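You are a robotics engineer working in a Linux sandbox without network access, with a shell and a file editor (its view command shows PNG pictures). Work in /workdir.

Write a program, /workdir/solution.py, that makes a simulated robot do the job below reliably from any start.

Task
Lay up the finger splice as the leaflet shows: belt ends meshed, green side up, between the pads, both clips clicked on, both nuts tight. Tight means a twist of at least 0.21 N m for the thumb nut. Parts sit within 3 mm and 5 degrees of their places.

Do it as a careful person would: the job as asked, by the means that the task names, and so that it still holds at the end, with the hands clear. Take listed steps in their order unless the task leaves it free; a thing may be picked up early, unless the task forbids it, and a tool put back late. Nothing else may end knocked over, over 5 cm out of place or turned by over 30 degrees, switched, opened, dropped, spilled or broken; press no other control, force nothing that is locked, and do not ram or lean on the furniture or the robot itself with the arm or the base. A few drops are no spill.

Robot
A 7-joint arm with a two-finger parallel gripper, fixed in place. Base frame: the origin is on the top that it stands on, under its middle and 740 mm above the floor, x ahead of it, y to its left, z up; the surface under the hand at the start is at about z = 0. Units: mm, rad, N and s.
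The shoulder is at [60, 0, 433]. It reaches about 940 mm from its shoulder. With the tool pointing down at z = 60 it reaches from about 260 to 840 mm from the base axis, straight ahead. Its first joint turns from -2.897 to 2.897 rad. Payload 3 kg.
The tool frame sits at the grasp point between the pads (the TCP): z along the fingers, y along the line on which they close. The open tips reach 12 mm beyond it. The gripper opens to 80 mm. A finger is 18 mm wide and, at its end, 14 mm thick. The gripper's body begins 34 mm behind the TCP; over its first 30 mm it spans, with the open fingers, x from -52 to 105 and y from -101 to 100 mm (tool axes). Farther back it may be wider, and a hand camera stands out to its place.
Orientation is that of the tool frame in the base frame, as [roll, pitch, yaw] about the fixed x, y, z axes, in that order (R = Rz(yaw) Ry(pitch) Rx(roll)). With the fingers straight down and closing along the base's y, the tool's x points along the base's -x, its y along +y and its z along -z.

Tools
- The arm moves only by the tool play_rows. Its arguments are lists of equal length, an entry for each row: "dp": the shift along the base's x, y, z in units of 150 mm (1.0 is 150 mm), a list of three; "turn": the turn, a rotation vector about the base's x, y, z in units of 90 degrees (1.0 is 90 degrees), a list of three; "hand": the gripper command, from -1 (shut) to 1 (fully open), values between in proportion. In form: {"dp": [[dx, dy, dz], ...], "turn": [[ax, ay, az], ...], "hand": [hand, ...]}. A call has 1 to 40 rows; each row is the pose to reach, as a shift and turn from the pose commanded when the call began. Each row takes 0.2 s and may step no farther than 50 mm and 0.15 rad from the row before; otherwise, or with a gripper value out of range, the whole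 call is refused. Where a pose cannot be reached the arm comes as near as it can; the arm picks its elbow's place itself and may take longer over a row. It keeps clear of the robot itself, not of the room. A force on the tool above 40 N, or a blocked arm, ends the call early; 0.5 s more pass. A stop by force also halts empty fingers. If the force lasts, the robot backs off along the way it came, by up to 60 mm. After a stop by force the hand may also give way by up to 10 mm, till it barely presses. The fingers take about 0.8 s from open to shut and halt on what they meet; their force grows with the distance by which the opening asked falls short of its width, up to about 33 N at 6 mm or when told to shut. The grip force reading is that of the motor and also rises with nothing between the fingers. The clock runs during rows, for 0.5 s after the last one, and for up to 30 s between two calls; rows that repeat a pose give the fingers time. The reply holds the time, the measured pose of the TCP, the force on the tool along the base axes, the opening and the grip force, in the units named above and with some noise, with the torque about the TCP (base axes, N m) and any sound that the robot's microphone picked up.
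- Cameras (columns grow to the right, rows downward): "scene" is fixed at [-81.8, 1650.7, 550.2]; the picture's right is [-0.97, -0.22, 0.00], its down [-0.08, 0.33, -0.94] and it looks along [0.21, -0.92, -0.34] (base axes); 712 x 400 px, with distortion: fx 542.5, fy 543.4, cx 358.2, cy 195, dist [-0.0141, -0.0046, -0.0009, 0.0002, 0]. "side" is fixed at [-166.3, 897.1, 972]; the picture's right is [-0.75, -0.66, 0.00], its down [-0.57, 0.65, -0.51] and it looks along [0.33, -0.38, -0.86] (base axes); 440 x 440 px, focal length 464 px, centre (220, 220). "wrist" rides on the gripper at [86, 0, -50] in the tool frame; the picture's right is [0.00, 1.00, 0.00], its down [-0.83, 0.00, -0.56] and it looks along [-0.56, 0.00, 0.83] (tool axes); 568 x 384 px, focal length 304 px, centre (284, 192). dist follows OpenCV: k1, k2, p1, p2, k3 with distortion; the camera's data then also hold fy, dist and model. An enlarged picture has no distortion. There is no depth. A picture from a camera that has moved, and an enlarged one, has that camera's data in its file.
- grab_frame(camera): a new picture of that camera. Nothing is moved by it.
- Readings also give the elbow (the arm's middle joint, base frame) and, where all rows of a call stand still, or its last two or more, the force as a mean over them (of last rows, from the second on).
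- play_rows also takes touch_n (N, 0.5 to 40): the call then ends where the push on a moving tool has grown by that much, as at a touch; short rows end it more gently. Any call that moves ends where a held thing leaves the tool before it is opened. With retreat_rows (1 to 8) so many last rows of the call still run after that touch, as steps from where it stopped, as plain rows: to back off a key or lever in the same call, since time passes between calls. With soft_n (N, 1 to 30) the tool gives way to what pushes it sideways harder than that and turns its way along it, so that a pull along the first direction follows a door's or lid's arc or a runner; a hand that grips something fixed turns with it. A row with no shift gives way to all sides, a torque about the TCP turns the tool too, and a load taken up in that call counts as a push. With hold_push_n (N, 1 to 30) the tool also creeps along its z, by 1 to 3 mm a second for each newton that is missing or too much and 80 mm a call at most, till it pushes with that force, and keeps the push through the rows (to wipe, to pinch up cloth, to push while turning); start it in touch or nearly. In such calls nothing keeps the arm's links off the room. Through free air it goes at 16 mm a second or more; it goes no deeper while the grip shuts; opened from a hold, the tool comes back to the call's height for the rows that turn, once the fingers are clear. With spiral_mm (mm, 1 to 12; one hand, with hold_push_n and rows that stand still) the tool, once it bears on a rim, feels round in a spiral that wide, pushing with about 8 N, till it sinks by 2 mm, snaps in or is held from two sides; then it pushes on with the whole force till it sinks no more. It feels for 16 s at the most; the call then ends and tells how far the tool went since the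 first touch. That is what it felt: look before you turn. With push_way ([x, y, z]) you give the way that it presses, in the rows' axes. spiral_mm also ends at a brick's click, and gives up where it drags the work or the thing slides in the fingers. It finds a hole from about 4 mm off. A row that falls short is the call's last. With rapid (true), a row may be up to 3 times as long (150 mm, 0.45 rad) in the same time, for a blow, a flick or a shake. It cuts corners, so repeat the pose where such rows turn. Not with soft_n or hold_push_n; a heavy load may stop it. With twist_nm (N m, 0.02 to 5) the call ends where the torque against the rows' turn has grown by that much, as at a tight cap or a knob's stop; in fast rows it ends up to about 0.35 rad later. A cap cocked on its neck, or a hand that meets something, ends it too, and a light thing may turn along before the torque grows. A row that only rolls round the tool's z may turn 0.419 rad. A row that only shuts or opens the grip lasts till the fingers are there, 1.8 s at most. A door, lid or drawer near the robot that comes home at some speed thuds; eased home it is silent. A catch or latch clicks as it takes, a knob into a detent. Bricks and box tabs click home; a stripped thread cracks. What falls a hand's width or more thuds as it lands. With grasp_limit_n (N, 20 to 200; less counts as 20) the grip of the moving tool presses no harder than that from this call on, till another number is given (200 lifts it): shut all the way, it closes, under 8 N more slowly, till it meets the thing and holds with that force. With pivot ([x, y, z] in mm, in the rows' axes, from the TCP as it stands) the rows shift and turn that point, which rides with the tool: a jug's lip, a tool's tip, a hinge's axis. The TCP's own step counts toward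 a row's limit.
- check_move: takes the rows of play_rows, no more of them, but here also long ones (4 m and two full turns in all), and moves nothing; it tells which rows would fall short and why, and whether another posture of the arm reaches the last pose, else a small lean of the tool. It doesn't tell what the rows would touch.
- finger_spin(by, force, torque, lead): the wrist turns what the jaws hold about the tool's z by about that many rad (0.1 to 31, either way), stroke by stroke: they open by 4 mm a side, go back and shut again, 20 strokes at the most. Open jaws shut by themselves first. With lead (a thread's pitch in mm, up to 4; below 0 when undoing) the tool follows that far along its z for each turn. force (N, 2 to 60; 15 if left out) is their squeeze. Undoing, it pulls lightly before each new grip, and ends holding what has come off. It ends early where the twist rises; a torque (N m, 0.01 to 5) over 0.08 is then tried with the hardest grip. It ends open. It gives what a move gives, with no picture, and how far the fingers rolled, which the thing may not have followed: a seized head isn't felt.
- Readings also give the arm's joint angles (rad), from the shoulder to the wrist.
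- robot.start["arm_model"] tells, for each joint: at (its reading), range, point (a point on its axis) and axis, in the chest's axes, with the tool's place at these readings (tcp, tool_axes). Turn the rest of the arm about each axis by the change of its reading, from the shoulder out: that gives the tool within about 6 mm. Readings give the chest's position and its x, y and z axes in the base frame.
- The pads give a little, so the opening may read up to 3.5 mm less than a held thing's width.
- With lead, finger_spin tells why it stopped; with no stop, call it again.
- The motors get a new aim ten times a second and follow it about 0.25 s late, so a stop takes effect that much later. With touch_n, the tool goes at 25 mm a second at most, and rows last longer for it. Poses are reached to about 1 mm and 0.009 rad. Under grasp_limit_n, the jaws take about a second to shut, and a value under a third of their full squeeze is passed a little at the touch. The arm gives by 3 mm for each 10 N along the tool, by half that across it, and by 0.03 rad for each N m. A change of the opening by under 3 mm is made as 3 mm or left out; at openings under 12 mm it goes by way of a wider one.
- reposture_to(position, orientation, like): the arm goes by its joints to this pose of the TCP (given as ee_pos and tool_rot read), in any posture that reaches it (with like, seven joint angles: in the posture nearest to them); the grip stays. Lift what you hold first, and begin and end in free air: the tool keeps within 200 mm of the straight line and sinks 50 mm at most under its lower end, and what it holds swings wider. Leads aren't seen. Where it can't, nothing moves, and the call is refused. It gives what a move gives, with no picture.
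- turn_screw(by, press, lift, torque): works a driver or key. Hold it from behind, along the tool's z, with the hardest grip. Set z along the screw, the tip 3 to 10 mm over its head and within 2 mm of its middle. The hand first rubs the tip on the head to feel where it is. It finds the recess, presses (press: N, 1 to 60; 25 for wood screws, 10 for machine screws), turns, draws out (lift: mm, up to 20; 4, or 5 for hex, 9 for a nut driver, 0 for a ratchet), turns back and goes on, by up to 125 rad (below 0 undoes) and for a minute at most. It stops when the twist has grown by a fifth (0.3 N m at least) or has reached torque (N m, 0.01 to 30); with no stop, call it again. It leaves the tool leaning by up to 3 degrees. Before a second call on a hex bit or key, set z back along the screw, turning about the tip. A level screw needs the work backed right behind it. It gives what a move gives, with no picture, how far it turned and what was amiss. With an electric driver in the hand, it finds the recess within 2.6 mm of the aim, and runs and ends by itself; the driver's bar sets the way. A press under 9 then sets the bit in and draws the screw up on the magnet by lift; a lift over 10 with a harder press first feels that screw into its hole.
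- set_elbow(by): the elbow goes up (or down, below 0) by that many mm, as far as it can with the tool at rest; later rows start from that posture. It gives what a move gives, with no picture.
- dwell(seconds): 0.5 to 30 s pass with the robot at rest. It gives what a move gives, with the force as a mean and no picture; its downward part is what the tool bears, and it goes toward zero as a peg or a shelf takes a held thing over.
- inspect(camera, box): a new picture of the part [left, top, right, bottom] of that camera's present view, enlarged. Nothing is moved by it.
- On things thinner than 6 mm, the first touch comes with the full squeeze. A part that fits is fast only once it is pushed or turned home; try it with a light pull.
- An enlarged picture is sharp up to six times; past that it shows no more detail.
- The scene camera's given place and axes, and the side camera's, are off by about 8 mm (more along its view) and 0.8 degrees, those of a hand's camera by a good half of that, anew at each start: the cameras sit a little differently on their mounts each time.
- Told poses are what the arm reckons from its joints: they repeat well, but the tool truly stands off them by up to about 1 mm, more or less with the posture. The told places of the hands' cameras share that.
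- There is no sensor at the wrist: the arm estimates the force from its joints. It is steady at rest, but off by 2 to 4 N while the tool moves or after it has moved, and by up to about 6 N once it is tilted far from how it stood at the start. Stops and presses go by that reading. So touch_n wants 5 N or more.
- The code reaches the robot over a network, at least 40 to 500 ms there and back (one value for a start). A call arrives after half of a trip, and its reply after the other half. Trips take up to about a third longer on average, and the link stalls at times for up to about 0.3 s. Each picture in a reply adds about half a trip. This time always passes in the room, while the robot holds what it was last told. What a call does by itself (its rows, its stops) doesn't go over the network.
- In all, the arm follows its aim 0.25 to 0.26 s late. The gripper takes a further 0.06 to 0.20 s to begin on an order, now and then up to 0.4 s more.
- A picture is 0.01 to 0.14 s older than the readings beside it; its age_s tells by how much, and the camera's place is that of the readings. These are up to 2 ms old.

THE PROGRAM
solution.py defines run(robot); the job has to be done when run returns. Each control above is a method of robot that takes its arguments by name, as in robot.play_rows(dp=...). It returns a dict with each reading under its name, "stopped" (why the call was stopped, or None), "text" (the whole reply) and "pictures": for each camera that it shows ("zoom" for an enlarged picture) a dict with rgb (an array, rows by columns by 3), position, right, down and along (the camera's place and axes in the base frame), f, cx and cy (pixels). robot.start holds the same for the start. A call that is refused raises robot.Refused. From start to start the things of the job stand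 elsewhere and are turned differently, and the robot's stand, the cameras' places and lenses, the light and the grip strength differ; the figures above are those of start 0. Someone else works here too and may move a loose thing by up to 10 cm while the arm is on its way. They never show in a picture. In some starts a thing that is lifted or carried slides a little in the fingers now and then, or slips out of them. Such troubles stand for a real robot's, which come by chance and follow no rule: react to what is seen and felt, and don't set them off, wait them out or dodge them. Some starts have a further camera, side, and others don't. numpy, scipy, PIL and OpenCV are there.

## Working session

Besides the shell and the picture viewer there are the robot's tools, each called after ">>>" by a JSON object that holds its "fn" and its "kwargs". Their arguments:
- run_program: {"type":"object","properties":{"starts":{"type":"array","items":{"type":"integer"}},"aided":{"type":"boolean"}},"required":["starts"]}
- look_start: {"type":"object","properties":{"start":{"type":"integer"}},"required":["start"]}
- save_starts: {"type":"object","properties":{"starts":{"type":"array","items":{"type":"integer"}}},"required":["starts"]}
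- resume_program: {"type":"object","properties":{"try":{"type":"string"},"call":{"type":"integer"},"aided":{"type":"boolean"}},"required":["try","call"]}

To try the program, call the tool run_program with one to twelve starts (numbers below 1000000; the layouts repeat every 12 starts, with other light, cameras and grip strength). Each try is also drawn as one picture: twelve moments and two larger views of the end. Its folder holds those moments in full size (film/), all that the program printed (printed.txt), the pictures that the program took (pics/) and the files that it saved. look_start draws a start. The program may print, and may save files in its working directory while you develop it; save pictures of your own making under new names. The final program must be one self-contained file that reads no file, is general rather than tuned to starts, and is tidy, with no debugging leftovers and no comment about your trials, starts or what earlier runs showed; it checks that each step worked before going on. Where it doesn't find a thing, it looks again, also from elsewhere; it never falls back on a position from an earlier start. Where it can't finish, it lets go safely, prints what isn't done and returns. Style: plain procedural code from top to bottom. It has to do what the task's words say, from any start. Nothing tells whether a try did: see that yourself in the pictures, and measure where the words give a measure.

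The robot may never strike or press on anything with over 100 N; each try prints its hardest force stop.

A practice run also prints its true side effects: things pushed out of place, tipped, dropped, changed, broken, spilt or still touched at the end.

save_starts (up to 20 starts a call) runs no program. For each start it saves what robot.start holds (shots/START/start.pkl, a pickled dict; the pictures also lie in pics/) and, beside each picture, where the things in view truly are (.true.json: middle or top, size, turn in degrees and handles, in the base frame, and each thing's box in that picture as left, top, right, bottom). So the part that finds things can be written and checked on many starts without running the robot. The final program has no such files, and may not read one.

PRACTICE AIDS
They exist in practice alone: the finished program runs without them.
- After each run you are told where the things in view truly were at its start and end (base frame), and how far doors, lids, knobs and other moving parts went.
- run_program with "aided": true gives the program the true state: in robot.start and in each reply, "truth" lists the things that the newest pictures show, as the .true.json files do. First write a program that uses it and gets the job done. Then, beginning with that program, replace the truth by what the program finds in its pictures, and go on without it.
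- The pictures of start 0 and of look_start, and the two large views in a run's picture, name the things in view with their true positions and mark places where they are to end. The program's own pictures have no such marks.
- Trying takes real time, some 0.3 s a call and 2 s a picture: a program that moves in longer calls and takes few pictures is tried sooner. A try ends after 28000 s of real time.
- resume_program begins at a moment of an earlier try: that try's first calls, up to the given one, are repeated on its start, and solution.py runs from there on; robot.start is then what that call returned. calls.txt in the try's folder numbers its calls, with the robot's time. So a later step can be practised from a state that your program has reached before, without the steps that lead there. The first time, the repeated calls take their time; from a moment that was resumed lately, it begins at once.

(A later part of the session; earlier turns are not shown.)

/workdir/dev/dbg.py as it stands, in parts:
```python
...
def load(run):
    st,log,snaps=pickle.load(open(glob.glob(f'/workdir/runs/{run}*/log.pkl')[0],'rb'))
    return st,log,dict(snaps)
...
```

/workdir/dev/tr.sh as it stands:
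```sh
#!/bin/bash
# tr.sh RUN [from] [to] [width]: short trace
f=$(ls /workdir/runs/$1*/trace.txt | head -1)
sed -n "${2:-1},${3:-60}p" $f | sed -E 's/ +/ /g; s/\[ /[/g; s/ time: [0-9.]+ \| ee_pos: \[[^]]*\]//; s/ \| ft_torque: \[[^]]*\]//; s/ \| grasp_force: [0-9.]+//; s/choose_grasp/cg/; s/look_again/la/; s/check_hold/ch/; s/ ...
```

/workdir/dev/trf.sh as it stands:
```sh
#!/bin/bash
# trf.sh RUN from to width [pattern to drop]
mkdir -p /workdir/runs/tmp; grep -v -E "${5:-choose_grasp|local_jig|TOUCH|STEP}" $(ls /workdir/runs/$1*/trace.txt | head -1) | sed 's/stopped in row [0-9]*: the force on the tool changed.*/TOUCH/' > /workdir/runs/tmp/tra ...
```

```bash
cd /workdir; dev/trf.sh 021_start19 100 150 230
```

```text
[285 627s] ! play_rows out of reach, approached as far as the arm can: row 2 (row 2: joint 7 at its end (1 is at the shoulder); short by 6.0 mm and 0.105 rad) [-0.9, 1.0, -0.4]
[285 627s] travel FAILED to [245.6 369.5 212.6][180. -18. -25.8] at [292.6 442.7 154.1][-179.9 3.1 75.7] 
[286 628s] ! play_rows out of reach, approached as far as the arm can: row 2 (row 2: joint 7 at its end (1 is at the shoulder); short by 26.0 mm and 0.087 rad) [-1.6, 0.7, -0.3]
[286 628s] travel FAILED to [195.5 496. 212.6][180. -18. 64.2] at [288.6 445. 156.2][-179.7 2. 75.7] 
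[289 632s] ! play_rows out of reach, approached as far as the arm can: row 4 (row 4: joint 7 at its end (1 is at the shoulder); short by 5.0 mm and 0.157 rad) [-1.6, 0.4, -1.0]
[289 632s] travel FAILED to [231.1 367.5 212.6][180. -18. 154.2] at [352.6 416.2 212.8][-176.5 -17.4 55.3] 
[290 633s] ! play_rows out of reach, approached as far as the arm can: row 2 (row 2: joint 7 at its end (1 is at the shoulder); short by 3.0 mm and 0.105 rad) [-1.5, 0.4, -1.0]
[290 633s] travel FAILED to [309.5 529.5 212.6][180. -18. 154.2] at [352.6 416.1 212.8][-176.5 -17.4 55.3] 
[291 634s] ! play_rows out of reach, approached as far as the arm can: row 2 (row 2: joint 7 at its end (1 is at the shoulder); short by 3.0 mm and 0.105 rad) [-1.6, 0.4, -1.0]
[291 634s] travel FAILED to [327.8 337.5 195.2][-180. 5. -115.8] at [352.6 416.1 212.8][-176.5 -17.4 55.3] 
[292 635s] ! play_rows out of reach, approached as far as the arm can: row 2 (row 2: joint 7 at its end (1 is at the shoulder); short by 7.0 mm and 0.105 rad) [-1.6, 0.4, -1.0]
[292 635s] travel FAILED to [165.8 415.9 195.2][-180. 5. -115.8] at [352.6 416.1 212.8][-176.5 -17.4 55.3] 
[293 636s] ! play_rows out of reach, approached as far as the arm can: row 2 (row 2: joint 7 at its end (1 is at the shoulder); short by 6.0 mm and 0.105 rad) [-1.5, 0.4, -1.0]
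[293 636s] travel FAILED to [389.6 499.8 195.2][180. 5. -25.8] at [352.6 416.1 212.8][-176.5 -17.4 55.3] 
[294 637s] ! play_rows out of reach, approached as far as the arm can: row 2 (row 2: joint 7 at its end (1 is at the shoulder); short by 8.0 mm and 0.122 rad) [-1.6, 0.3, -1.0]
[294 637s] travel FAILED to [311.2 337.8 195.2][180. 5. -25.8] at [352.6 416.1 212.8][-176.5 -17.4 55.3] 
[295 638s] ! play_rows out of reach, approached as far as the arm can: row 2 (row 2: joint 7 at its end (1 is at the shoulder); short by 30.0 mm and 0.07 rad) [-1.3, 0.4, -1.2]
[295 638s] travel FAILED to [227.3 561.5 195.2][180. 5. 64.2] at [351.8 418.1 213.8][-176.5 -17.4 55.3] 
[296 639s] ! play_rows out of reach, approached as far as the arm can: row 2 (row 2: joint 7 at its end (1 is at the shoulder); short by 19.0 mm and 0.105 rad) [-1.4, 0.4, -1.1]
[296 639s] travel FAILED to [389.3 483.1 195.2][180. 5. 64.2] at [351.8 418.1 213.8][-176.5 -17.4 55.3] 
[297 640s] ! play_rows out of reach, approached as far as the arm can: row 2 (row 2: joint 7 at its end (1 is at the shoulder); short by 5.0 mm and 0.105 rad) [-1.3, 0.3, -1.1]
[297 640s] travel FAILED to [165.5 399.2 195.2][180. 5. 154.2] at [351.8 418.1 213.8][-176.5 -17.4 55.3] 
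[298 641s] ! play_rows out of reach, approached as far as the arm can: row 2 (row 2: joint 7 at its end (1 is at the shoulder); short by 4.0 mm and 0.105 rad) [-1.4, 0.4, -1.2]
[298 641s] travel FAILED to [243.9 561.3 195.2][180. 5. 154.2] at [351.8 418.1 213.8][-176.5 -17.4 55.3] 
[299 642s] ! play_rows out of reach, approached as far as the arm can: row 2 (row 2: joint 7 at its end (1 is at the shoulder); short by 4.0 mm and 0.105 rad) [-1.5, 0.4, -1.2]
[299 642s] travel FAILED to [346.1 375.9 318.3][180. -18. -115.8] at [351.8 418.1 213.8][-176.5 -17.4 55.3] 
[300 643s] ! play_rows out of reach, approached as far as the arm can: row 2 (row 2: joint 7 at its end (1 is at the shoulder); short by 7.0 mm and 0.105 rad) [-1.4, 0.4, -1.1]
[300 643s] travel FAILED to [184.1 454.3 318.3][180. -18. -115.8] at [351.8 418.1 213.8][-176.5 -17.4 55.3] 
[301 644s] ! play_rows out of reach, approached as far as the arm can: row 2 (row 2: joint 7 at its end (1 is at the shoulder); short by 10.0 mm and 0.105 rad) [-1.4, 0.4, -1.2]
[301 644s] travel FAILED to [351.2 518.1 318.3][180. -18. -25.8] at [351.8 418.1 213.8][-176.5 -17.4 55.3] 
[302 645s] ! play_rows out of reach, approached as far as the arm can: row 2 (row 2: joint 7 at its end (1 is at the shoulder); short by 10.0 mm and 0.087 rad) [-1.3, 0.5, -1.2]
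[302 645s] travel FAILED to [272.8 356.1 318.3][180. -18. -25.8] at [351.8 418.1 213.8][-176.5 -17.4 55.3] 
[303 646s] ! play_rows out of reach, approached as far as the arm can: row 2 (row 2: joint 7 at its end (1 is at the shoulder); short by 33.0 mm and 0.017 rad) [-0.7, 0.2, -0.8]
[303 646s] travel FAILED to [209. 523.2 318.3][180. -18. 64.2] at [351.1 418.8 214.5][-176. -17.6 55.2] 
[304 647s] ! play_rows out of reach, approached as far as the arm can: row 2 (row 2: joint 7 at its end (1 is at the shoulder); short by 25.0 mm and 0.035 rad) [0.1, -0.1, -0.3]
[304 647s] travel FAILED to [371. 444.8 318.3][180. -18. 64.2] at [353.2 420.7 225.9][-176.7 -17.7 56.4] 
[305 648s] ! play_rows out of reach, approached as far as the arm can: row 2 (row 2: joint 7 at its end (1 is at the shoulder); short by 4.0 mm and 0.105 rad) [0.1, 0.0, -0.3]
[305 648s] travel FAILED to [203.9 381. 318.3][180. -18. 154.2] at [353.3 420.7 225.9][-176.7 -17.8 56.4] 
[306 649s] ! play_rows out of reach, approached as far as the arm can: row 2 (row 2: joint 7 at its end (1 is at the shoulder); short by 4.0 mm and 0.105 rad) [0.1, -0.1, -0.4]
[306 649s] travel FAILED to [282.3 543. 318.3][180. -18. 154.2] at [353.3 420.7 225.9][-176.7 -17.8 56.4] 
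[307 650s] ! play_rows out of reach, approached as far as the arm can: row 2 (row 2: joint 7 at its end (1 is at the shoulder); short by 6.0 mm and 0.105 rad) [0.1, -0.1, -0.3]
[307 650s] travel FAILED to [297.5 275.3 280.7][-180. 5. -115.8] at [353.3 420.7 225.9][-176.7 -17.8 56.4] 
[308 652s] ! play_rows out of reach, approached as far as the arm can: row 2 (row 2: joint 7 at its end (1 is at the shoulder); short by 9.0 mm and 0.105 rad) [0.1, 0.0, -0.3]
[308 652s] travel FAILED to [135.4 353.7 280.7][-180. 5. -115.8] at [353.3 420.7 225.9][-176.7 -17.8 56.4] 
[309 652s] ! play_rows out of reach, approached as far as the arm can: row 2 (row 2: joint 7 at its end (1 is at the shoulder); short by 10.0 mm and 0.122 rad) [0.2, 0.0, -0.3]
[309 652s] travel FAILED to [451.8 469.4 280.7][180. 5. -25.8] at [353.3 420.7 225.9][-176.7 -17.8 56.4] 
[310 654s] ! play_rows out of reach, approached as far as the arm can: row 2 (row 2: joint 7 at its end (1 is at the shoulder); short by 11.0 mm and 0.122 rad) [0.2, 0.0, -0.3]
[310 654s] travel FAILED to [373.4 307.4 280.7][180. 5. -25.8] at [353.3 420.7 225.9][-176.7 -17.8 56.4] 
[311 654s] ! play_rows out of reach, approached as far as the arm can: row 2 (row 2: joint 7 at its end (1 is at the shoulder); short by 37.0 mm and 0.07 rad) [0.1, 0.0, -0.3]
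[311 654s] travel FAILED to [257.7 623.7 280.7][180. 5. 64.2] at [353.3 420.7 225.9][-176.7 -17.8 56.4] 
[312 656s] ! play_rows out of reach, approached as far as the arm can: row 2 (row 2: joint 7 at its end (1 is at the shoulder); short by 37.0 mm and 0.105 rad) [0.2, 0.2, 0.2]
```

```bash
cd /workdir; cat dev/dbg.py | head -40; python3 - <<'P'
import sys; sys.path.insert(0,'dev')
from dbg import *
L=load('021_start19')
print([ (j['range']) for j in L[0]['arm_model']['joints']] if 'joints' in L[0]['arm_model'] else L[0]['arm_model'])
for n in range(274,290):
    name,kw,r=L[1][n-1]
    if isinstance(r,dict): print(n,name,np.round(r['joint angles'],2) if 'joint angles' in r else '',r.get('ee_pos'),r.get('tool_rot'),r.get('grip_width'))
print(L[1][278][2]['text'])
P
sed -n 130,150p runs/021_start19/trace.txt | cut -c1-250
```

```text
import sys,glob,pickle,time; sys.path.insert(0,'/workdir/dev')
import core
from core import *
import cam
np.set_printoptions(precision=2,suppress=True,linewidth=200)
U=core.U=np.r_[1,1,1,57.3,57.3,57.3]
core.log=lambda *a:None
def pp(p): return None if p is None else f"{np.round(p[:3,3],1)}{np.round(Rotation.from_matrix(p[:3,:3]).as_euler('xyz',degrees=True),1)}"
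def load(run):
    st,log,snaps=pickle.load(open(glob.glob(f'/workdir/runs/{run}*/log.pkl')[0],'rb'))
    return st,log,dict(snaps)
def snap(L,n):
    st,log,snaps=L
    c=pickle.loads(snaps[n]);M=dict(SHAPES,STAND=STAND,LEAFLET=LEAFLET)
    for k in('tall','laid'): c[k]=[(M[m],p) for m,p in c[k]]
    return c,make_view(c,log[n-1][2]['pictures']['wrist'])
def draw(v,things,k=1,box=None,others=()):
    im=cv2.resize(v['rgb'].astype(np.uint8),None,fx=k,fy=k,interpolation=cv2.INTER_CUBIC)
    for m,p in things:
        for u in project(v,visible_edges(m,p,v,others)[0])*k: im[int(u[1]):int(u[1])+1+(k>2),int(u[0]):int(u[0])+1+(k>2)]=(0,0,255) if m is not JIG else (255,0,255)
    if box: im=im[int(box[1]*k):int(box[3]*k),int(box[0]*k):int(box[2]*k)]
    return im
def show(ims,n=2,scale=1): cam.montage(ims,'/workdir/pics/m.png',n,scale)
{'at': [1.34111, 0.03962, 0.01169, 2.41344, -0.00087, 0.68958, 1.3528], 'range': [[-2.86234, 2.86234], [-1.72788, 1.72788], [-2.86234, 2.86234], [0.10472, 3.03687], [-2.86234, 2.86234], [-0.57596, 3.12414], [-3.64774, 2.07694]], 'point': [[60.0, 0.0, 0.0], [60.0, 0.0, 0.0], [62.9, 12.2, 315.8], [80.7, 92.7, 312.5], [147.1, 393.1, 68.4], [147.1, 393.1, 68.4], [166.1, 478.9, -38.7]], 'axis': [[0.0, 0.0, 1.0], [-0.9737, 0.2276, 0.0], [0.009, 0.0386, 0.9992], [-0.9763, 0.2163, 0.0005], [0.1371, 0.6204, -0.7722], [-0.9765, 0.2157, 0.0], [-0.0002, -0.0011, -1.0]], 'slides': [False, False, False, False, False, False, False], 'tcp': [166.1, 478.8, -138.7], 'tool_axes': [[-1.0, -0.0006, 0.0002], [-0.0006, 1.0, -0.0011], [-0.0002, -0.0011, -1.0]]}
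274 play_rows [ 0.97  0.59  0.1   2.32 -0.24  0.24 -0.8 ] [278.3, 449.0, 87.7] [3.14, 0.0, -1.047] 29.2
275 grab_frame  None None None
276 play_rows [ 0.98  0.62  0.09  2.3  -0.25  0.22 -0.79] [277.5, 449.8, 77.5] [3.14, 0.0, -1.047] 29.2
277 finger_spin [ 1.51  0.67 -0.29  2.26  0.67  0.3   2.05] [277.9, 449.7, 73.9] [-3.135, 0.005, 1.725] 45.6
278 finger_spin [ 1.47  0.67 -0.25  2.27  0.64  0.27  2.09] [277.9, 449.2, 71.5] [-3.14, -0.004, 1.703] 45.4
279 finger_spin [ 1.41  0.66 -0.21  2.28  0.53  0.25  1.84] [277.7, 450.0, 71.1] [-3.14, 0.002, 2.033] 29.4
280 play_rows [ 1.41  0.66 -0.21  2.28  0.53  0.25  1.84] [277.7, 450.1, 71.1] [-3.14, 0.002, 2.033] 41.3
281 play_rows [ 1.57  0.48 -0.38  2.35  0.48  0.38  1.89] [276.8, 450.2, 141.5] [-3.14, 0.002, 2.035] 41.3
282 play_rows [ 2.44  1.38 -1.34  2.22  1.51  1.3   2.07] [291.9, 443.8, 154.2] [-3.14, 0.052, 1.323] 0.0
283 play_rows [ 2.46  1.48 -1.38  2.22  1.56  1.38  2.07] [292.5, 442.7, 154.1] [-3.142, 0.054, 1.321] 0.0
284 play_rows [ 2.46  1.48 -1.38  2.22  1.56  1.38  2.07] [292.6, 442.7, 154.1] [-3.14, 0.054, 1.321] 0.0
285 play_rows [ 2.46  1.48 -1.38  2.22  1.56  1.38  2.07] [292.6, 442.7, 154.1] [-3.14, 0.054, 1.321] 0.0
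286 play_rows [ 2.45  1.39 -1.35  2.23  1.53  1.3   2.07] [288.6, 445.0, 156.2] [-3.136, 0.035, 1.321] 0.0
287 play_rows [ 2.44  1.33 -1.43  2.41  1.82  1.16  1.96] [357.3, 417.2, 213.3] [-3.138, -0.323, 1.131] 0.0
288 grab_frame  None None None
289 play_rows [ 2.34  0.87 -1.28  2.4   1.6   0.77  2.07] [352.6, 416.2, 212.8] [-3.08, -0.304, 0.965] 0.0
time: 617.0
ee_pos: [277.7, 450.0, 71.1]
tool_rot: [-3.14, 0.002, 2.033]
ft_force: [0.4, 1.6, -0.3]
ft_torque: [0.02, 0.19, -0.09]
grip_width: 29.4
grasp_force: 34.2
joint angles: [1.412, 0.66, -0.208, 2.276, 0.531, 0.251, 1.838]
elbow: [118.0, 252.0, 633.0]
chest position: [0.1, 0.1, 432.9]
chest axes: [[1.0, 0.0, 0.0], [0.0, 1.0, 0.0], [0.0, 0.0, 1.0]]
stops so far: 1, the hardest at 40 N
stopped: the force on the tool passed its limit at 40 N (the readings are from after the stop); the commanded pose is now the measured one
fingers rolled: 5.568
strokes: 5
[263 428s] choose_grasp nut polar [377.76  20.49  16.53  -0.    -0.01 -23.52] w 29.5 open 52 cost 0.0 final True 
[265 433s] look_again True [414.  132.2   9. ][ 0.   0.  -3.7] 
[266 433s] choose_grasp nut polar [377.83  20.48  16.51   0.01   0.01 -24.18] w 29.5 open 52 cost 0.0 final True 
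[269 438s] grip True opening 29.2 held [-0.5 -0.4  7.8][ 180.     0.2 -179.9] 
[271 440s] check_hold True [-1.1  0.   7.8][ 180.     0.2 -179.9] sup 0.86 
[275 447s] check_hold True [-1.1  0.   7.8][ 180.     0.2 -179.9] sup 0.82 
[276 450s]   ! play_rows stopped in row 8: TOUCH [-1.9, 1.1, 0.4]
[276 450s] lower nut 7.5 [-0.52  0.91  7.52  0.22  0.12 -0.07] 
[277 514s]   ! finger_spin fingers rolled: 19.199 / strokes: 7 [-1.2, 1.0, -0.8]
[278 577s]   ! finger_spin fingers rolled: 15.708 / strokes: 6 [-0.5, 0.5, -0.8]
[279 617s]   ! finger_spin stopped: the force on the tool passed its limit at 40 N (the readings are from after the stop); the commanded pose is now the measured one / fingers rolled: 5.568 / strokes: 5 [0.4, 1.6, -0.3]
[282 624s]   ! play_rows out of reach, approached as far as the arm can: row 8 (row 8: joint 7 at its end (1 is at the shoulder); short by 2.0 mm and 0.07 rad) [-1.2, 1.1, 0.0]
[282 624s] travel FAILED to [359.6 403.  212.6][ 180.   -18.  -115.8] at [291.9 443.8 154.2][-179.9    3.    75.8] 
[283 625s]   ! play_rows out of reach, approached as far as the arm can: row 2 (row 2: joint 7 at its end (1 is at the shoulder); short by 4.0 mm and 0.105 rad) [-0.9, 1.0, -0.3]
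[283 625s] travel FAILED to [197.5 481.4 212.6][ 180.   -18.  -115.8] at [292.5 442.7 154.1][180.    3.1  75.7] 
[284 626s]   ! play_rows out of reach, approached as far as the arm can: row 2 (row 2: joint 7 at its end (1 is at the shoulder); short by 6.0 mm and 0.105 rad) [-0.9, 0.9, -0.3]
[284 626s] travel FAILED to [324.  531.5 212.6][180.  -18.  -25.8] at [292.6 442.7 154.1][-179.9    3.1   75.7] 
[285 627s]   ! play_rows out of reach, approached as far as the arm can: row 2 (row 2: joint 7 at its end (1 is at the shoulder); short by 6.0 mm and 0.105 rad) [-0.9, 1.0, -0.4]
[285 627s] travel FAILED to [245.6 369.5 212.6][180.  -18.  -25.8] at [292.6 442.7 154.1][-179.9    3.1   75.7] 
[286 628s]   ! play_rows out of reach, approached as far as the arm can: row 2 (row 2: joint 7 at its end (1 is at the shoulder); short by 26.0 mm and 0.087 rad) [-1.6, 0.7, -0.3]
[286 628s] travel FAILED to [195.5 496.  212.6][180.  -18.   64.2] at [288.6 445.  156.2][-179.7    2.    75.7] 
```

```bash
cd /workdir; cat src/a_geometry.py src/d_survey.py src/e_plan.py
```

```text
"""Lay up a finger splice in its jig: pad, two belt ends, two clips, pad, plate and two nuts.

Lengths are in mm and poses are 4 x 4 matrices. Every thing is modelled as a few convex solids,
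which serve both to find it in the wrist camera's pictures and to keep the hand clear of it.
What is known about the work cell is kept in one dict, `cell`.
"""
import functools
import itertools

import cv2
import numpy as np
from numpy.linalg import inv, norm
from scipy.ndimage import map_coordinates
from scipy.optimize import least_squares
from scipy.spatial import ConvexHull
from scipy.spatial.transform import Rotation


# ---------------------------------------------------------------- poses

def turn(x=0.0, y=0.0, z=0.0):
    """Rotation by so many degrees about the fixed x, y and z axes, in that order."""
    return Rotation.from_euler('xyz', [x, y, z], degrees=True).as_matrix()


def frame(place=(0, 0, 0), axes=np.eye(3)):
    pose = np.eye(4)
    pose[:3, :3], pose[:3, 3] = axes, place
    return pose


def carry(pose, points):
    return np.asarray(points, float) @ pose[:3, :3].T + pose[:3, 3]


def nudge(pose, step):
    """The pose shifted by step[:3] and turned about its own origin by the rotation vector step[3:]."""
    return frame(pose[:3, 3] + step[:3], Rotation.from_rotvec(step[3:]).as_matrix() @ pose[:3, :3])


def offset(pose, origin):
    """The step that nudges origin into pose."""
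    return np.r_[pose[:3, 3] - origin[:3, 3], Rotation.from_matrix(pose[:3, :3] @ origin[:3, :3].T).as_rotvec()]


def apart(one, other):
    """How much two poses differ, with a degree counted about as a mm."""
    return norm(offset(one, other) * (1, 1, 1, 60, 60, 60))


def raised(pose, height):
    return frame((0, 0, height)) @ pose


def bearing(vector):
    return np.degrees(np.arctan2(vector[1], vector[0]))


def wrap(degrees):
    return (degrees + 180) % 360 - 180


# ---------------------------------------------------------------- solids

def slab(x0, x1, y0, y1, z0, z1, chamfer=0.0):
    corners = np.array(list(itertools.product((x0, x1), (y0, y1), (z0, z1))), float)
    if not chamfer:
        return corners
    inward = np.sign(corners.mean(0) - corners) * chamfer
    return np.concatenate([corners + inward * keep for keep in 1 - np.eye(3)])


def lathe(x, y, profile, sides=16):
    angles = np.arange(sides) * 2 * np.pi / sides
    return np.array([(x + r * np.cos(a), y + r * np.sin(a), z) for r, z in profile for a in angles])


def extrude(axis, low, high, section):
    return np.array([np.insert(np.array(point, float), axis, end) for end in (low, high) for point in section])


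def mirrored(solids, axis):
    return solids + [solid * np.where(np.arange(3) == axis, -1, 1) for solid in solids]


def face_planes(solid):
    planes = []
    for plane in ConvexHull(solid).equations:
        if not any(np.abs(plane - other).max() < 1e-4 for other in planes):
            planes.append(plane)
    return np.array(planes)


def distance(faces, points):
    """A lower bound of each point's distance from the solids with these faces; negative inside."""
    return np.min([(points @ planes[:, :3].T + planes[:, 3]).max(1) for planes in faces], axis=0)


def shape(solids, step, holes=()):
    """A model: its solids, their faces, and points along the edges with the two faces that meet there.

    A hole is (x, y, z, radius, facing) and adds a circle on a level face.
    """
    faces = [face_planes(solid) for solid in solids]
    rows = []
    for solid, planes in zip(solids, faces):
        on = np.abs(solid @ planes[:, :3].T + planes[:, 3]) < 1e-4
        for i, j in zip(*np.nonzero(np.triu(on.T.astype(int) @ on, 1) >= 2)):
            first, last = solid[on[:, i] & on[:, j]][[0, -1]]
            length = norm(last - first)
            count = max(1, int(length / step))
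            rows += [(first + (last - first) * (k + 0.5) / count, (last - first) / length, planes[i, :3], planes[j, :3])
                     for k in range(count)]
    rows = np.array(rows)
    point, _, one, other = rows.transpose(1, 0, 2)
    covered = np.minimum(distance(faces, point + 0.05 * (one - other)), distance(faces, point + 0.05 * (other - one)))
    rows = rows[(covered > 0) | (distance(faces, point + 0.05 * (one + other)) < 0)]
    for x, y, z, radius, facing in holes:
        rim = [(np.cos(a), np.sin(a)) for a in np.arange(20) * np.pi / 10]
        rows = np.r_[rows, [((x + radius * c, y + radius * s, z), (-s, c, 0), (0, 0, facing), (0, 0, 0)) for c, s in rim]]
    corners = np.concatenate(solids)
    return dict(solids=solids, faces=faces, corners=corners, points=rows[:, 0], tangents=rows[:, 1],
                normals=rows[:, 2:], middle=(corners.min(0) + corners.max(0)) / 2,
                radius=norm(corners.max(0) - corners.min(0)) / 2)


# ---------------------------------------------------------------- the things of the job

def jig_solids():
    """The jig about the middle of its foot, with x along the belt."""
    wall = [(20.5, 16), (29.5, 16), (29.5, 37), (22.5, 37), (20.5, 34)]
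    guide = [(20.5, 16), (32.5, 16), (32.5, 37), (22.5, 37), (20.5, 34)]
    end = mirrored([extrude(0, 106, 145, guide), lathe(122, 28, [(2.5, 37), (2.5, 43.2), (1.3, 45)], 8)], 1)
    end += [slab(145.5, 153, -32.5, 32.5, 16, 33, 1.2), slab(46, 145, -14, 14, 16, 26, 0.8),
            slab(28.5, 31.5, -20, 20, 16, 19)]
    side = [extrude(0, -28, 28, wall), lathe(0, 48, [(8, 16), (8, 39.5), (6.5, 41)]),
            lathe(0, 48, [(4, 41), (4, 64.9), (3, 66.4)])]
    return [slab(-175, 175, -66, 66, 0, 16, 2)] + mirrored(end, 0) + mirrored(side, 1)


def belt_solids():
    """A belt end with its three and a half fingers towards +x."""
    pitch = 40 / 3.5
    fingers = [[(47, y - pitch / 2), (47, y + pitch / 2), (79, y + 0.45), (79, y - 0.45)]
               for y in 20 - pitch * np.array([0.5, 1.5, 2.5])]
    fingers.append([(47, -20), (47, pitch / 2 - 20), (79, -19.55), (79, -20)])
    return [slab(-79, 47, -20, 20, -2.5, 2.5)] + [extrude(2, -2.5, 2.5, outline) for outline in fingers]


@functools.lru_cache(None)
def hand_shape(opening):
    """The hand in the tool frame, with its fingers so far apart."""
    tip = slab(-9, 9, 0, 14, -5.5, 12)
    shank = np.r_[extrude(0, -9, 9, [(6, -5.5), (15, -5.5)]), extrude(0, -11, 11, [(14, -35), (33, -35)])]
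    fingers = mirrored([solid + (0, opening / 2, 0) for solid in (tip, shank)], 1)
    body = extrude(1, -101, 101, [(-20, -34), (20, -34), (32, -75), (32, -100), (-32, -100), (-32, -75)])
    camera = extrude(1, -23, 23, [(96, -43), (106, -63), (89, -79), (30, -95), (30, -80), (76, -56)])
    wrist = [lathe(0, 0, [(46, -100), (46, -200)], 8), slab(-30, 30, -88, 0, -140, -105),
             lathe(0, 0, [(55, -150), (85, -175), (85, -250), (50, -265)], 8)]
    return shape(fingers + [body, camera, slab(-52, -30, -16, 16, -85, -47)] + wrist, 7)


JIG = shape(jig_solids(), 3)
JIG_FOOT = shape(jig_solids()[:1], 5)
LEAFLET = shape([extrude(0, -210, 210, [(92, 0), (-64, 265), (-96, 0)])], 10)
STAND = shape([slab(-190, 147, -130, 215, 68, 103), lathe(40, 0, [(100, 100), (90, 500)], 8)], 15)
SHAPES = {
    'pad': shape([slab(-28, 28, -20, 20, -5, 5, 1.5)], 1.5),
    'belt': shape(belt_solids(), 2),
    'clip': shape([slab(-8.6, 8.6, -18, 18, -14.5, -8.2, 1.1), slab(-8.8, 8.8, -35.7, 35.7, -8.2, 0.4),
                   slab(-9, 9, -17, 17, 0.4, 14.5, 2.2)], 1.5,
                  [(0, y, z, 3, up) for y in (-28, 28) for z, up in ((-8.2, -1), (0.4, 1))]),
    'plate': shape([slab(-24.8, 24.8, -61.8, 61.8, -5.85, 5.85)], 2,
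                   [(0, y, 5.85 * up, 4.75, up) for y in (-48, 48) for up in (-1, 1)]),
    'nut': shape([lathe(0, 0, [(14.6, -4), (14.6, 8.9)], 24), lathe(0, 0, [(9.6, -9), (9.6, -4)], 24)], 2,
                 [(0, 0, 8.9 * up, 4.35, up) for up in (-1, 1)]),
}
# The soft pad as it looks in a grip across its length, and across its width.
SQUEEZED_PAD = {56: shape([slab(-26.8, 26.8, -20.2, 20.2, -5, 5, 1.5)], 1.5),
                40: shape([slab(-28.2, 28.2, -18.8, 18.8, -5, 5, 1.5)], 1.5)}
# ---------------------------------------------------------------- getting to know the cell

def high_view(cell, azimuth, radius=270, pitch=-17):
    """A picture from high up, looking out along an azimuth, with the fingers shut out of the way."""
    set_opening(cell, 0)
    if cell['tool'][2, 3] < 330:
        rise(cell)
    camera = SHOULDER * (1, 1, 0) + turn(z=azimuth) @ (radius, 0, 670)
    axes = heading(azimuth, pitch)
    reposture(cell, frame(camera - axes @ cell['mount'][:3, 3], axes))
    return look(cell)


def aimed_at(cell, target, yaw, pitch, away):
    """The tool pose that has the target in the middle of the picture, so far away."""
    axes = heading(yaw, pitch)
    return frame(target - axes @ carry(cell['mount'], (0, 0, away)), axes)


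def solve_mount(cell, told_mount, sightings):
    """How the camera truly sits on the hand, and where the jig stands, from the jig's pose in several views."""
    def misfit(values):
        mount, jig = nudge(told_mount, values[:6]), nudge(cell['jig'], values[6:])
        errors = [offset(tool @ mount @ seen, jig) / ((1, 1, 1, 0.012, 0.012, 0.003) * np.array(norm(seen[:3, 3]) / 700))
                  for tool, seen in sightings]
        return np.r_[np.ravel(errors), values[:6] / (8, 8, 10, 0.01, 0.01, 0.01), jig[2] / (0.003, 0.003, np.inf, 0.6)]

    values = least_squares(misfit, np.zeros(12), x_scale='jac', loss='soft_l1', f_scale=2).x
    cell['mount'], cell['jig'] = nudge(told_mount, values[:6]), nudge(cell['jig'], values[6:])


def sight_jig(cell, view, spans):
    """The jig's pose before the camera, with the tool's pose; nothing if the picture doesn't bear it out."""
    for span in spans:
        pose = scan(JIG, cell['jig'], view, span, cell['tall'])
        pose, support = fit(JIG, pose, [view], (10, 10, 10, 0.02, 0.02, 0.02), (5, 4, 3, 2, 2), cell['tall'])
        if support > 0.6:
            return [(view['tool'], inv(view['pose']) @ pose)]
    return []


def calibrate(cell):
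    """Views the jig from several sides and distances, to correct the told place of the camera."""
    told_mount, sightings = cell['mount'], []
    for x, y, yaw, pitch, away in ((0, 0, 0, -30, 420), (0, 30, 90, -10, 300), (-40, 0, 150, 10, 260), (60, 0, 90, -25, 170),
                                   (0, -30, -80, -30, 330), (-50, 0, -90, 5, 170), (0, 0, 0, 0, 200)):
        tool = aimed_at(cell, carry(cell['jig'], (x, y, 25)), bearing(cell['jig'][:, 0]) + yaw, pitch, away)
        if strain(tool) < 2 and is_clear((hand_shape(0), tool), fixtures(cell), 15) and travel(cell, tool):
            view = look(cell)
            sightings += sight_jig(cell, view, (24, 12, 40) if len(sightings) < 3 else (8, 16))
            solve_mount(cell, told_mount, sightings)
            cell['views'] += [view] if away > 250 else []
    if len(sightings) < 3:
        raise RuntimeError('the jig could not be measured')
    for view in cell['views']:
        view['pose'] = view['tool'] @ cell['mount']


def list_parts(cell, kind, views):
    """Replaces what is known of the loose parts of one kind by what these views show."""
    found = distinct(kind, [sighting for view in views for sighting in spot_parts(cell, view, kind)])
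    cell['loose'] = [part for part in cell['loose'] if part['kind'] != kind]
    cell['loose'] += [dict(kind=kind, pose=pose) for _, pose in found[:cell['wanted'].count(kind)]]


def survey(cell):
    """Finds the jig, the leaflet and the loose parts, and calibrates the camera."""
    side = 1 if cell['tool'][1, 3] > 0 else -1
    set_opening(cell, 0)
    move(cell, [raised(cell['aim'], max(0, 420 - cell['aim'][2, 3]))])
    cell['views'] = [high_view(cell, side * azimuth) for azimuth in (64, 21, -22, -65)]
    jig = find_jig(cell['views'])
    if jig is None:
        cell['views'] += [high_view(cell, side * azimuth, 330, -27) for azimuth in (-100, -45, 0, 45, 100)]
        jig = find_jig(cell['views'])
    if jig is None:
        raise RuntimeError('the jig was not found')
    cell['jig'], cell['white'] = jig, bench_colour(cell['views'])
    leaflet = find_leaflet(cell, cell['views'])
    cell['tall'] += [] if leaflet is None else [(LEAFLET, leaflet)]
    calibrate(cell)
    if leaflet is not None:
        cell['tall'][-1] = LEAFLET, fit(LEAFLET, leaflet, cell['views'], (10, 10, 1, 0.002, 0.002, 0.05), (6, 4, 3))[0]
        if carry(inv(cell['jig']), leaflet[:3, 3])[1] > 0:
            cell['jig'] = cell['jig'] @ frame(axes=turn(z=180))
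    for kind in SHAPES:
        list_parts(cell, kind, cell['views'])
# ---------------------------------------------------------------- choosing a grasp

# Where the fingers may take a part: the point between the pads, the part's axis along which they close,
# the width there, and a cost. Grips that cost 10 or more only serve to move a part, not to lay it in.
GRIPS = {
    'pad': [((0, y, 0), 0, 56, abs(y) / 5) for y in (0, -9, 9)] + [((x, 0, 0), 1, 40, 10 + abs(x) / 10) for x in (0, -16, 16)],
    'belt': [((x, 0, 0), 1, 40, abs(x + 6) / 20) for x in (-6, 9, 23, -25)] + [((x, 0, 0), 1, 40, 12) for x in (38, -62)],
    'clip': [((0, 0, 9.5), 1, 34, 0), ((0, 0, 11.5), 1, 34, 1), ((0, 0, 13.5), 1, 34, 12), ((0, 0, -4), 1, 72, 13), ((0, 0, 7.5), 0, 18, 10)]
            + [((0, y, 0), 2, 29, 10 + abs(y) / 10) for y in (0, -9, 9)] + [((0, y, -4), 2, 9, 13) for y in (-29, 29)]
            + [((0, y, -4), 0, 17.4, 13) for y in (-29, 29)],
    'plate': [((0, y, 0), 0, 50, abs(y) / 8) for y in (0, -18, 18)] + [((0, y, 0), 0, 50, 12) for y in (-40, 40)],
    'nut': [((0, 0, 3), 1, 29.5, 0), ((0, 0, 7), 1, 29.5, 11)],
}
# The turns that leave a part looking the same.
SYMMETRIES = {
    'pad': [turn(x=x, z=z) for x in (0, 180) for z in (0, 180)],
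    'belt': [turn()],
    'clip': [turn(z=z) for z in (0, 180)],
    'plate': [turn(x=x, z=z) for x in (0, 180) for z in (0, 180)],
    'nut': [turn(z=z) for z in range(0, 360, 30)],
}
# How far the finger tips stay above a part's underside, and the most the hand may lean when it lays the part in.
TIP_HEIGHT = {'pad': 4.5, 'belt': -3.5, 'clip': 2.0, 'plate': 2.5, 'nut': 3.5}
LEAN = {'pad': 12, 'belt': 22, 'clip': 12, 'plate': 12, 'nut': 3}
PITCHES = (0, 5, 10, 15, 20, 25, 30, 33, -5, -10, -20, -30, -38, -45, -52, -55)
STAND_OFF = 95.0


def lean(pose):
    return np.degrees(np.arccos(min(1.0, abs(pose[2, 2]))))


def grasps(kind, pose):
    """All ways to take a part as it lies that the arm may reach, as dicts; the cheapest first."""
    upright = np.abs(pose[2, :3]).argmax()
    down = -pose[:3, upright] * np.sign(pose[2, upright])
    depths = carry(pose, SHAPES[kind]['corners']) @ down
    tip_heights = [max(TIP_HEIGHT[kind], (1.2 if kind == 'belt' else 2.0) - underside(kind, pose))]
    tip_heights += [min(tip_heights[0] + 5, np.ptp(depths) - 3.6)] if underside(kind, pose) > 3 else []
    spins = SYMMETRIES[kind] if kind == 'nut' else (turn(), -turn())
    result = []
    for (point, axis, width, cost), spin, tip_height in itertools.product(GRIPS[kind], spins, tip_heights):
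        closing = pose[:3, :3] @ spin[:, axis]
        for pitch in PITCHES if abs(closing @ down) < 0.3 else ():
            across = np.cross(closing, down) / norm(np.cross(closing, down))
            axes = np.c_[across, closing, np.cross(across, closing)] @ turn(y=-pitch)
            place = carry(pose, point) - 4.5 * axes[:, 2]
            tips = carry(frame(place, axes), [(-9, 0, 12), (9, 0, 12)])
            tool = frame(place - down * max(0, (tips @ down).max() - depths.max() + tip_height), axes)
            result.append(dict(tool=tool, width=width, final=cost < 10,
                               cost=cost + abs(pitch) / 12 + tip_height - tip_heights[0] + strain(tool)))
    return sorted((grasp for grasp in result if grasp['cost'] < np.inf), key=lambda grasp: grasp['cost'])


def way_out(tool):
    """The poses by which a gripped part is lifted off and drawn back along the fingers."""
    return [raised(tool, 8), raised(backed(tool, min(STAND_OFF, 50 / abs(tool[2, 2]))), 8)]


def roomy_opening(cell, part, grasp):
    """The widest of a few openings with which the hand can come down on this grasp and leave again, or None."""
    things, own = surroundings(cell, part), (SHAPES[part['kind']], part['pose'])
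    if gap((hand_shape(round(grasp['width']) + 3), grasp['tool']), own) < 0.3:
        return None
    tools = [backed(grasp['tool'], back) for back in (0, 15, 40, STAND_OFF)] + way_out(grasp['tool'])
    for spare in (22, 14, 8, 5):
        opening = min(80, round(grasp['width']) + spare)
        if all(is_clear((hand_shape(opening), tool), things, min(1.5, spare / 8)) for tool in tools):
            return opening
    return None


def seated_tools(cell, kind, seat, held, width):
    """The tool poses that put a part, held so, in its seat without the hand meeting anything; easiest first."""
    tools = [cell['jig'] @ seat @ frame(axes=symmetry) @ inv(held) for symmetry in SYMMETRIES[kind]]
    tools = sorted((tool for tool in tools if tool[2, 2] < 0 and lean(tool) < LEAN[kind] and strain(tool) < np.inf),
                   key=lambda tool: strain(tool) + abs(polar(tool)[5] - 45) / 200)
    hand = hand_shape(round(width) + 2)
    return (tool for tool in tools if is_clear((hand, tool), fixtures(cell), 0.3))


def is_bare(cell, place):
    """Whether the pictures show bare bench around this place."""
    ring = place + np.array([(r * np.cos(a), r * np.sin(a), 0) for r in (20, 45, 70) for a in np.arange(12) * np.pi / 6])
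    for view in cell['views']:
        pixels = project(view, ring)
        if in_picture(view, pixels).all():
            colours = sample(view['rgb'], pixels[None])[0] / cell['white']
            if np.mean((colours.min(1) > 0.55) & (np.ptp(colours, axis=1) < 0.12)) > 0.95:
                return True
    return False


def spare_places(cell):
    """Places on the bench beside the jig where a part can be set down and taken anew."""
    places = [carry(cell['jig'], (x, y, 0)) * (1, 1, 0) for y in (185, 145, -150) for x in (20, 90, -50, 160, -120)]
    return [place for place in places if 370 < norm(place[:2] - SHOULDER[:2]) < 700 and is_bare(cell, place)]


def resting_tools(cell, part, held, width, axes):
    """Tool poses that set a held part down on a spare place, turned so but for its yaw; easiest first.

    Where the hand would meet the bench first, the part may be let go a little above it.
    """
    kind = part['kind']
    things = surroundings(cell, part)
    resting = [frame((0, 0, -underside(kind, frame(axes=axes))), turn(z=yaw) @ axes) for yaw in range(0, 360, 30)]
    hand = hand_shape(min(80, round(width) + 14))
    drop = max(0, 1.1 - carry(resting[0] @ inv(held), hand['corners'])[:, 2].min())
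    for place in cell['spare'] if drop < (1.5 if kind == 'clip' else 9) else ():
        poses = sorted((raised(frame(place), drop) @ pose for pose in resting), key=lambda pose: abs(polar(pose @ inv(held))[5] - 45))
        for pose in poses[:8]:
            tool = pose @ inv(held)
            if strain(tool) < 1 and is_clear((SHAPES[kind], raised(pose, 2)), things, 28) and is_clear((hand, tool), things, 8):
                yield tool


def ways_to_rest(kind, pose, tool):
    """How a part taken with this tool pose may rest on the bench: its axes where a quarter turn rights it, and as it lies."""
    level = np.abs(pose[2, :3]).argmax()
    flat = Rotation.align_vectors([(0, 0, 1)], [pose[:3, level] * np.sign(pose[2, level])])[0].as_matrix()
    closing = flat @ tool[:3, 1] * (1, 1, 0)
    axes = flat @ pose[:3, :3]
    uprightness = abs if kind in ('pad', 'plate') else float
    turned = [Rotation.from_rotvec(closing / norm(closing) * angle).as_matrix() @ axes for angle in (np.pi / 2, -np.pi / 2)]
    return [way for way in turned if kind != 'belt' and uprightness(way[2, 2]) > uprightness(axes[2, 2]) + 0.9], [axes]


def useful_grasps(cell, part, seat, aims):
    """Grasps with room for the hand that serve these aims: to 'seat' the part, to 'right' it or to 'move' it nearer."""
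    kind, pose = part['kind'], part['pose']
    options = grasps(kind, pose)
    for aim in aims:
        for grasp in options if aim == 'seat' else sorted(options, key=lambda grasp: grasp['cost'] - 10 * (not grasp['final'])):
            held = inv(grasp['tool']) @ pose
            if aim == 'seat':
                goals = seated_tools(cell, kind, seat, held, grasp['width']) if grasp['final'] else ()
            else:
                ways = ways_to_rest(kind, pose, grasp['tool'])[aim == 'move']
                goals = (tool for axes in ways for tool in resting_tools(cell, part, held, grasp['width'], axes))
            if 'opening' not in grasp and any(True for _ in goals):
                grasp['opening'] = roomy_opening(cell, part, grasp)
                if grasp['opening']:
                    yield dict(grasp, final=aim == 'seat')


def choose_grasp(cell, part, seat, tried):
    """The best useful grasp that is in reach and has not failed before, or None."""
    for grasp in itertools.islice(useful_grasps(cell, part, seat, ('seat', 'right', 'move')), 60):
        tool = grasp['tool']
        if all(apart(tool, other) > 4 for other in tried) and in_reach(cell, backed(tool, STAND_OFF), backed(tool, -4)):
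            return grasp
    return None
```

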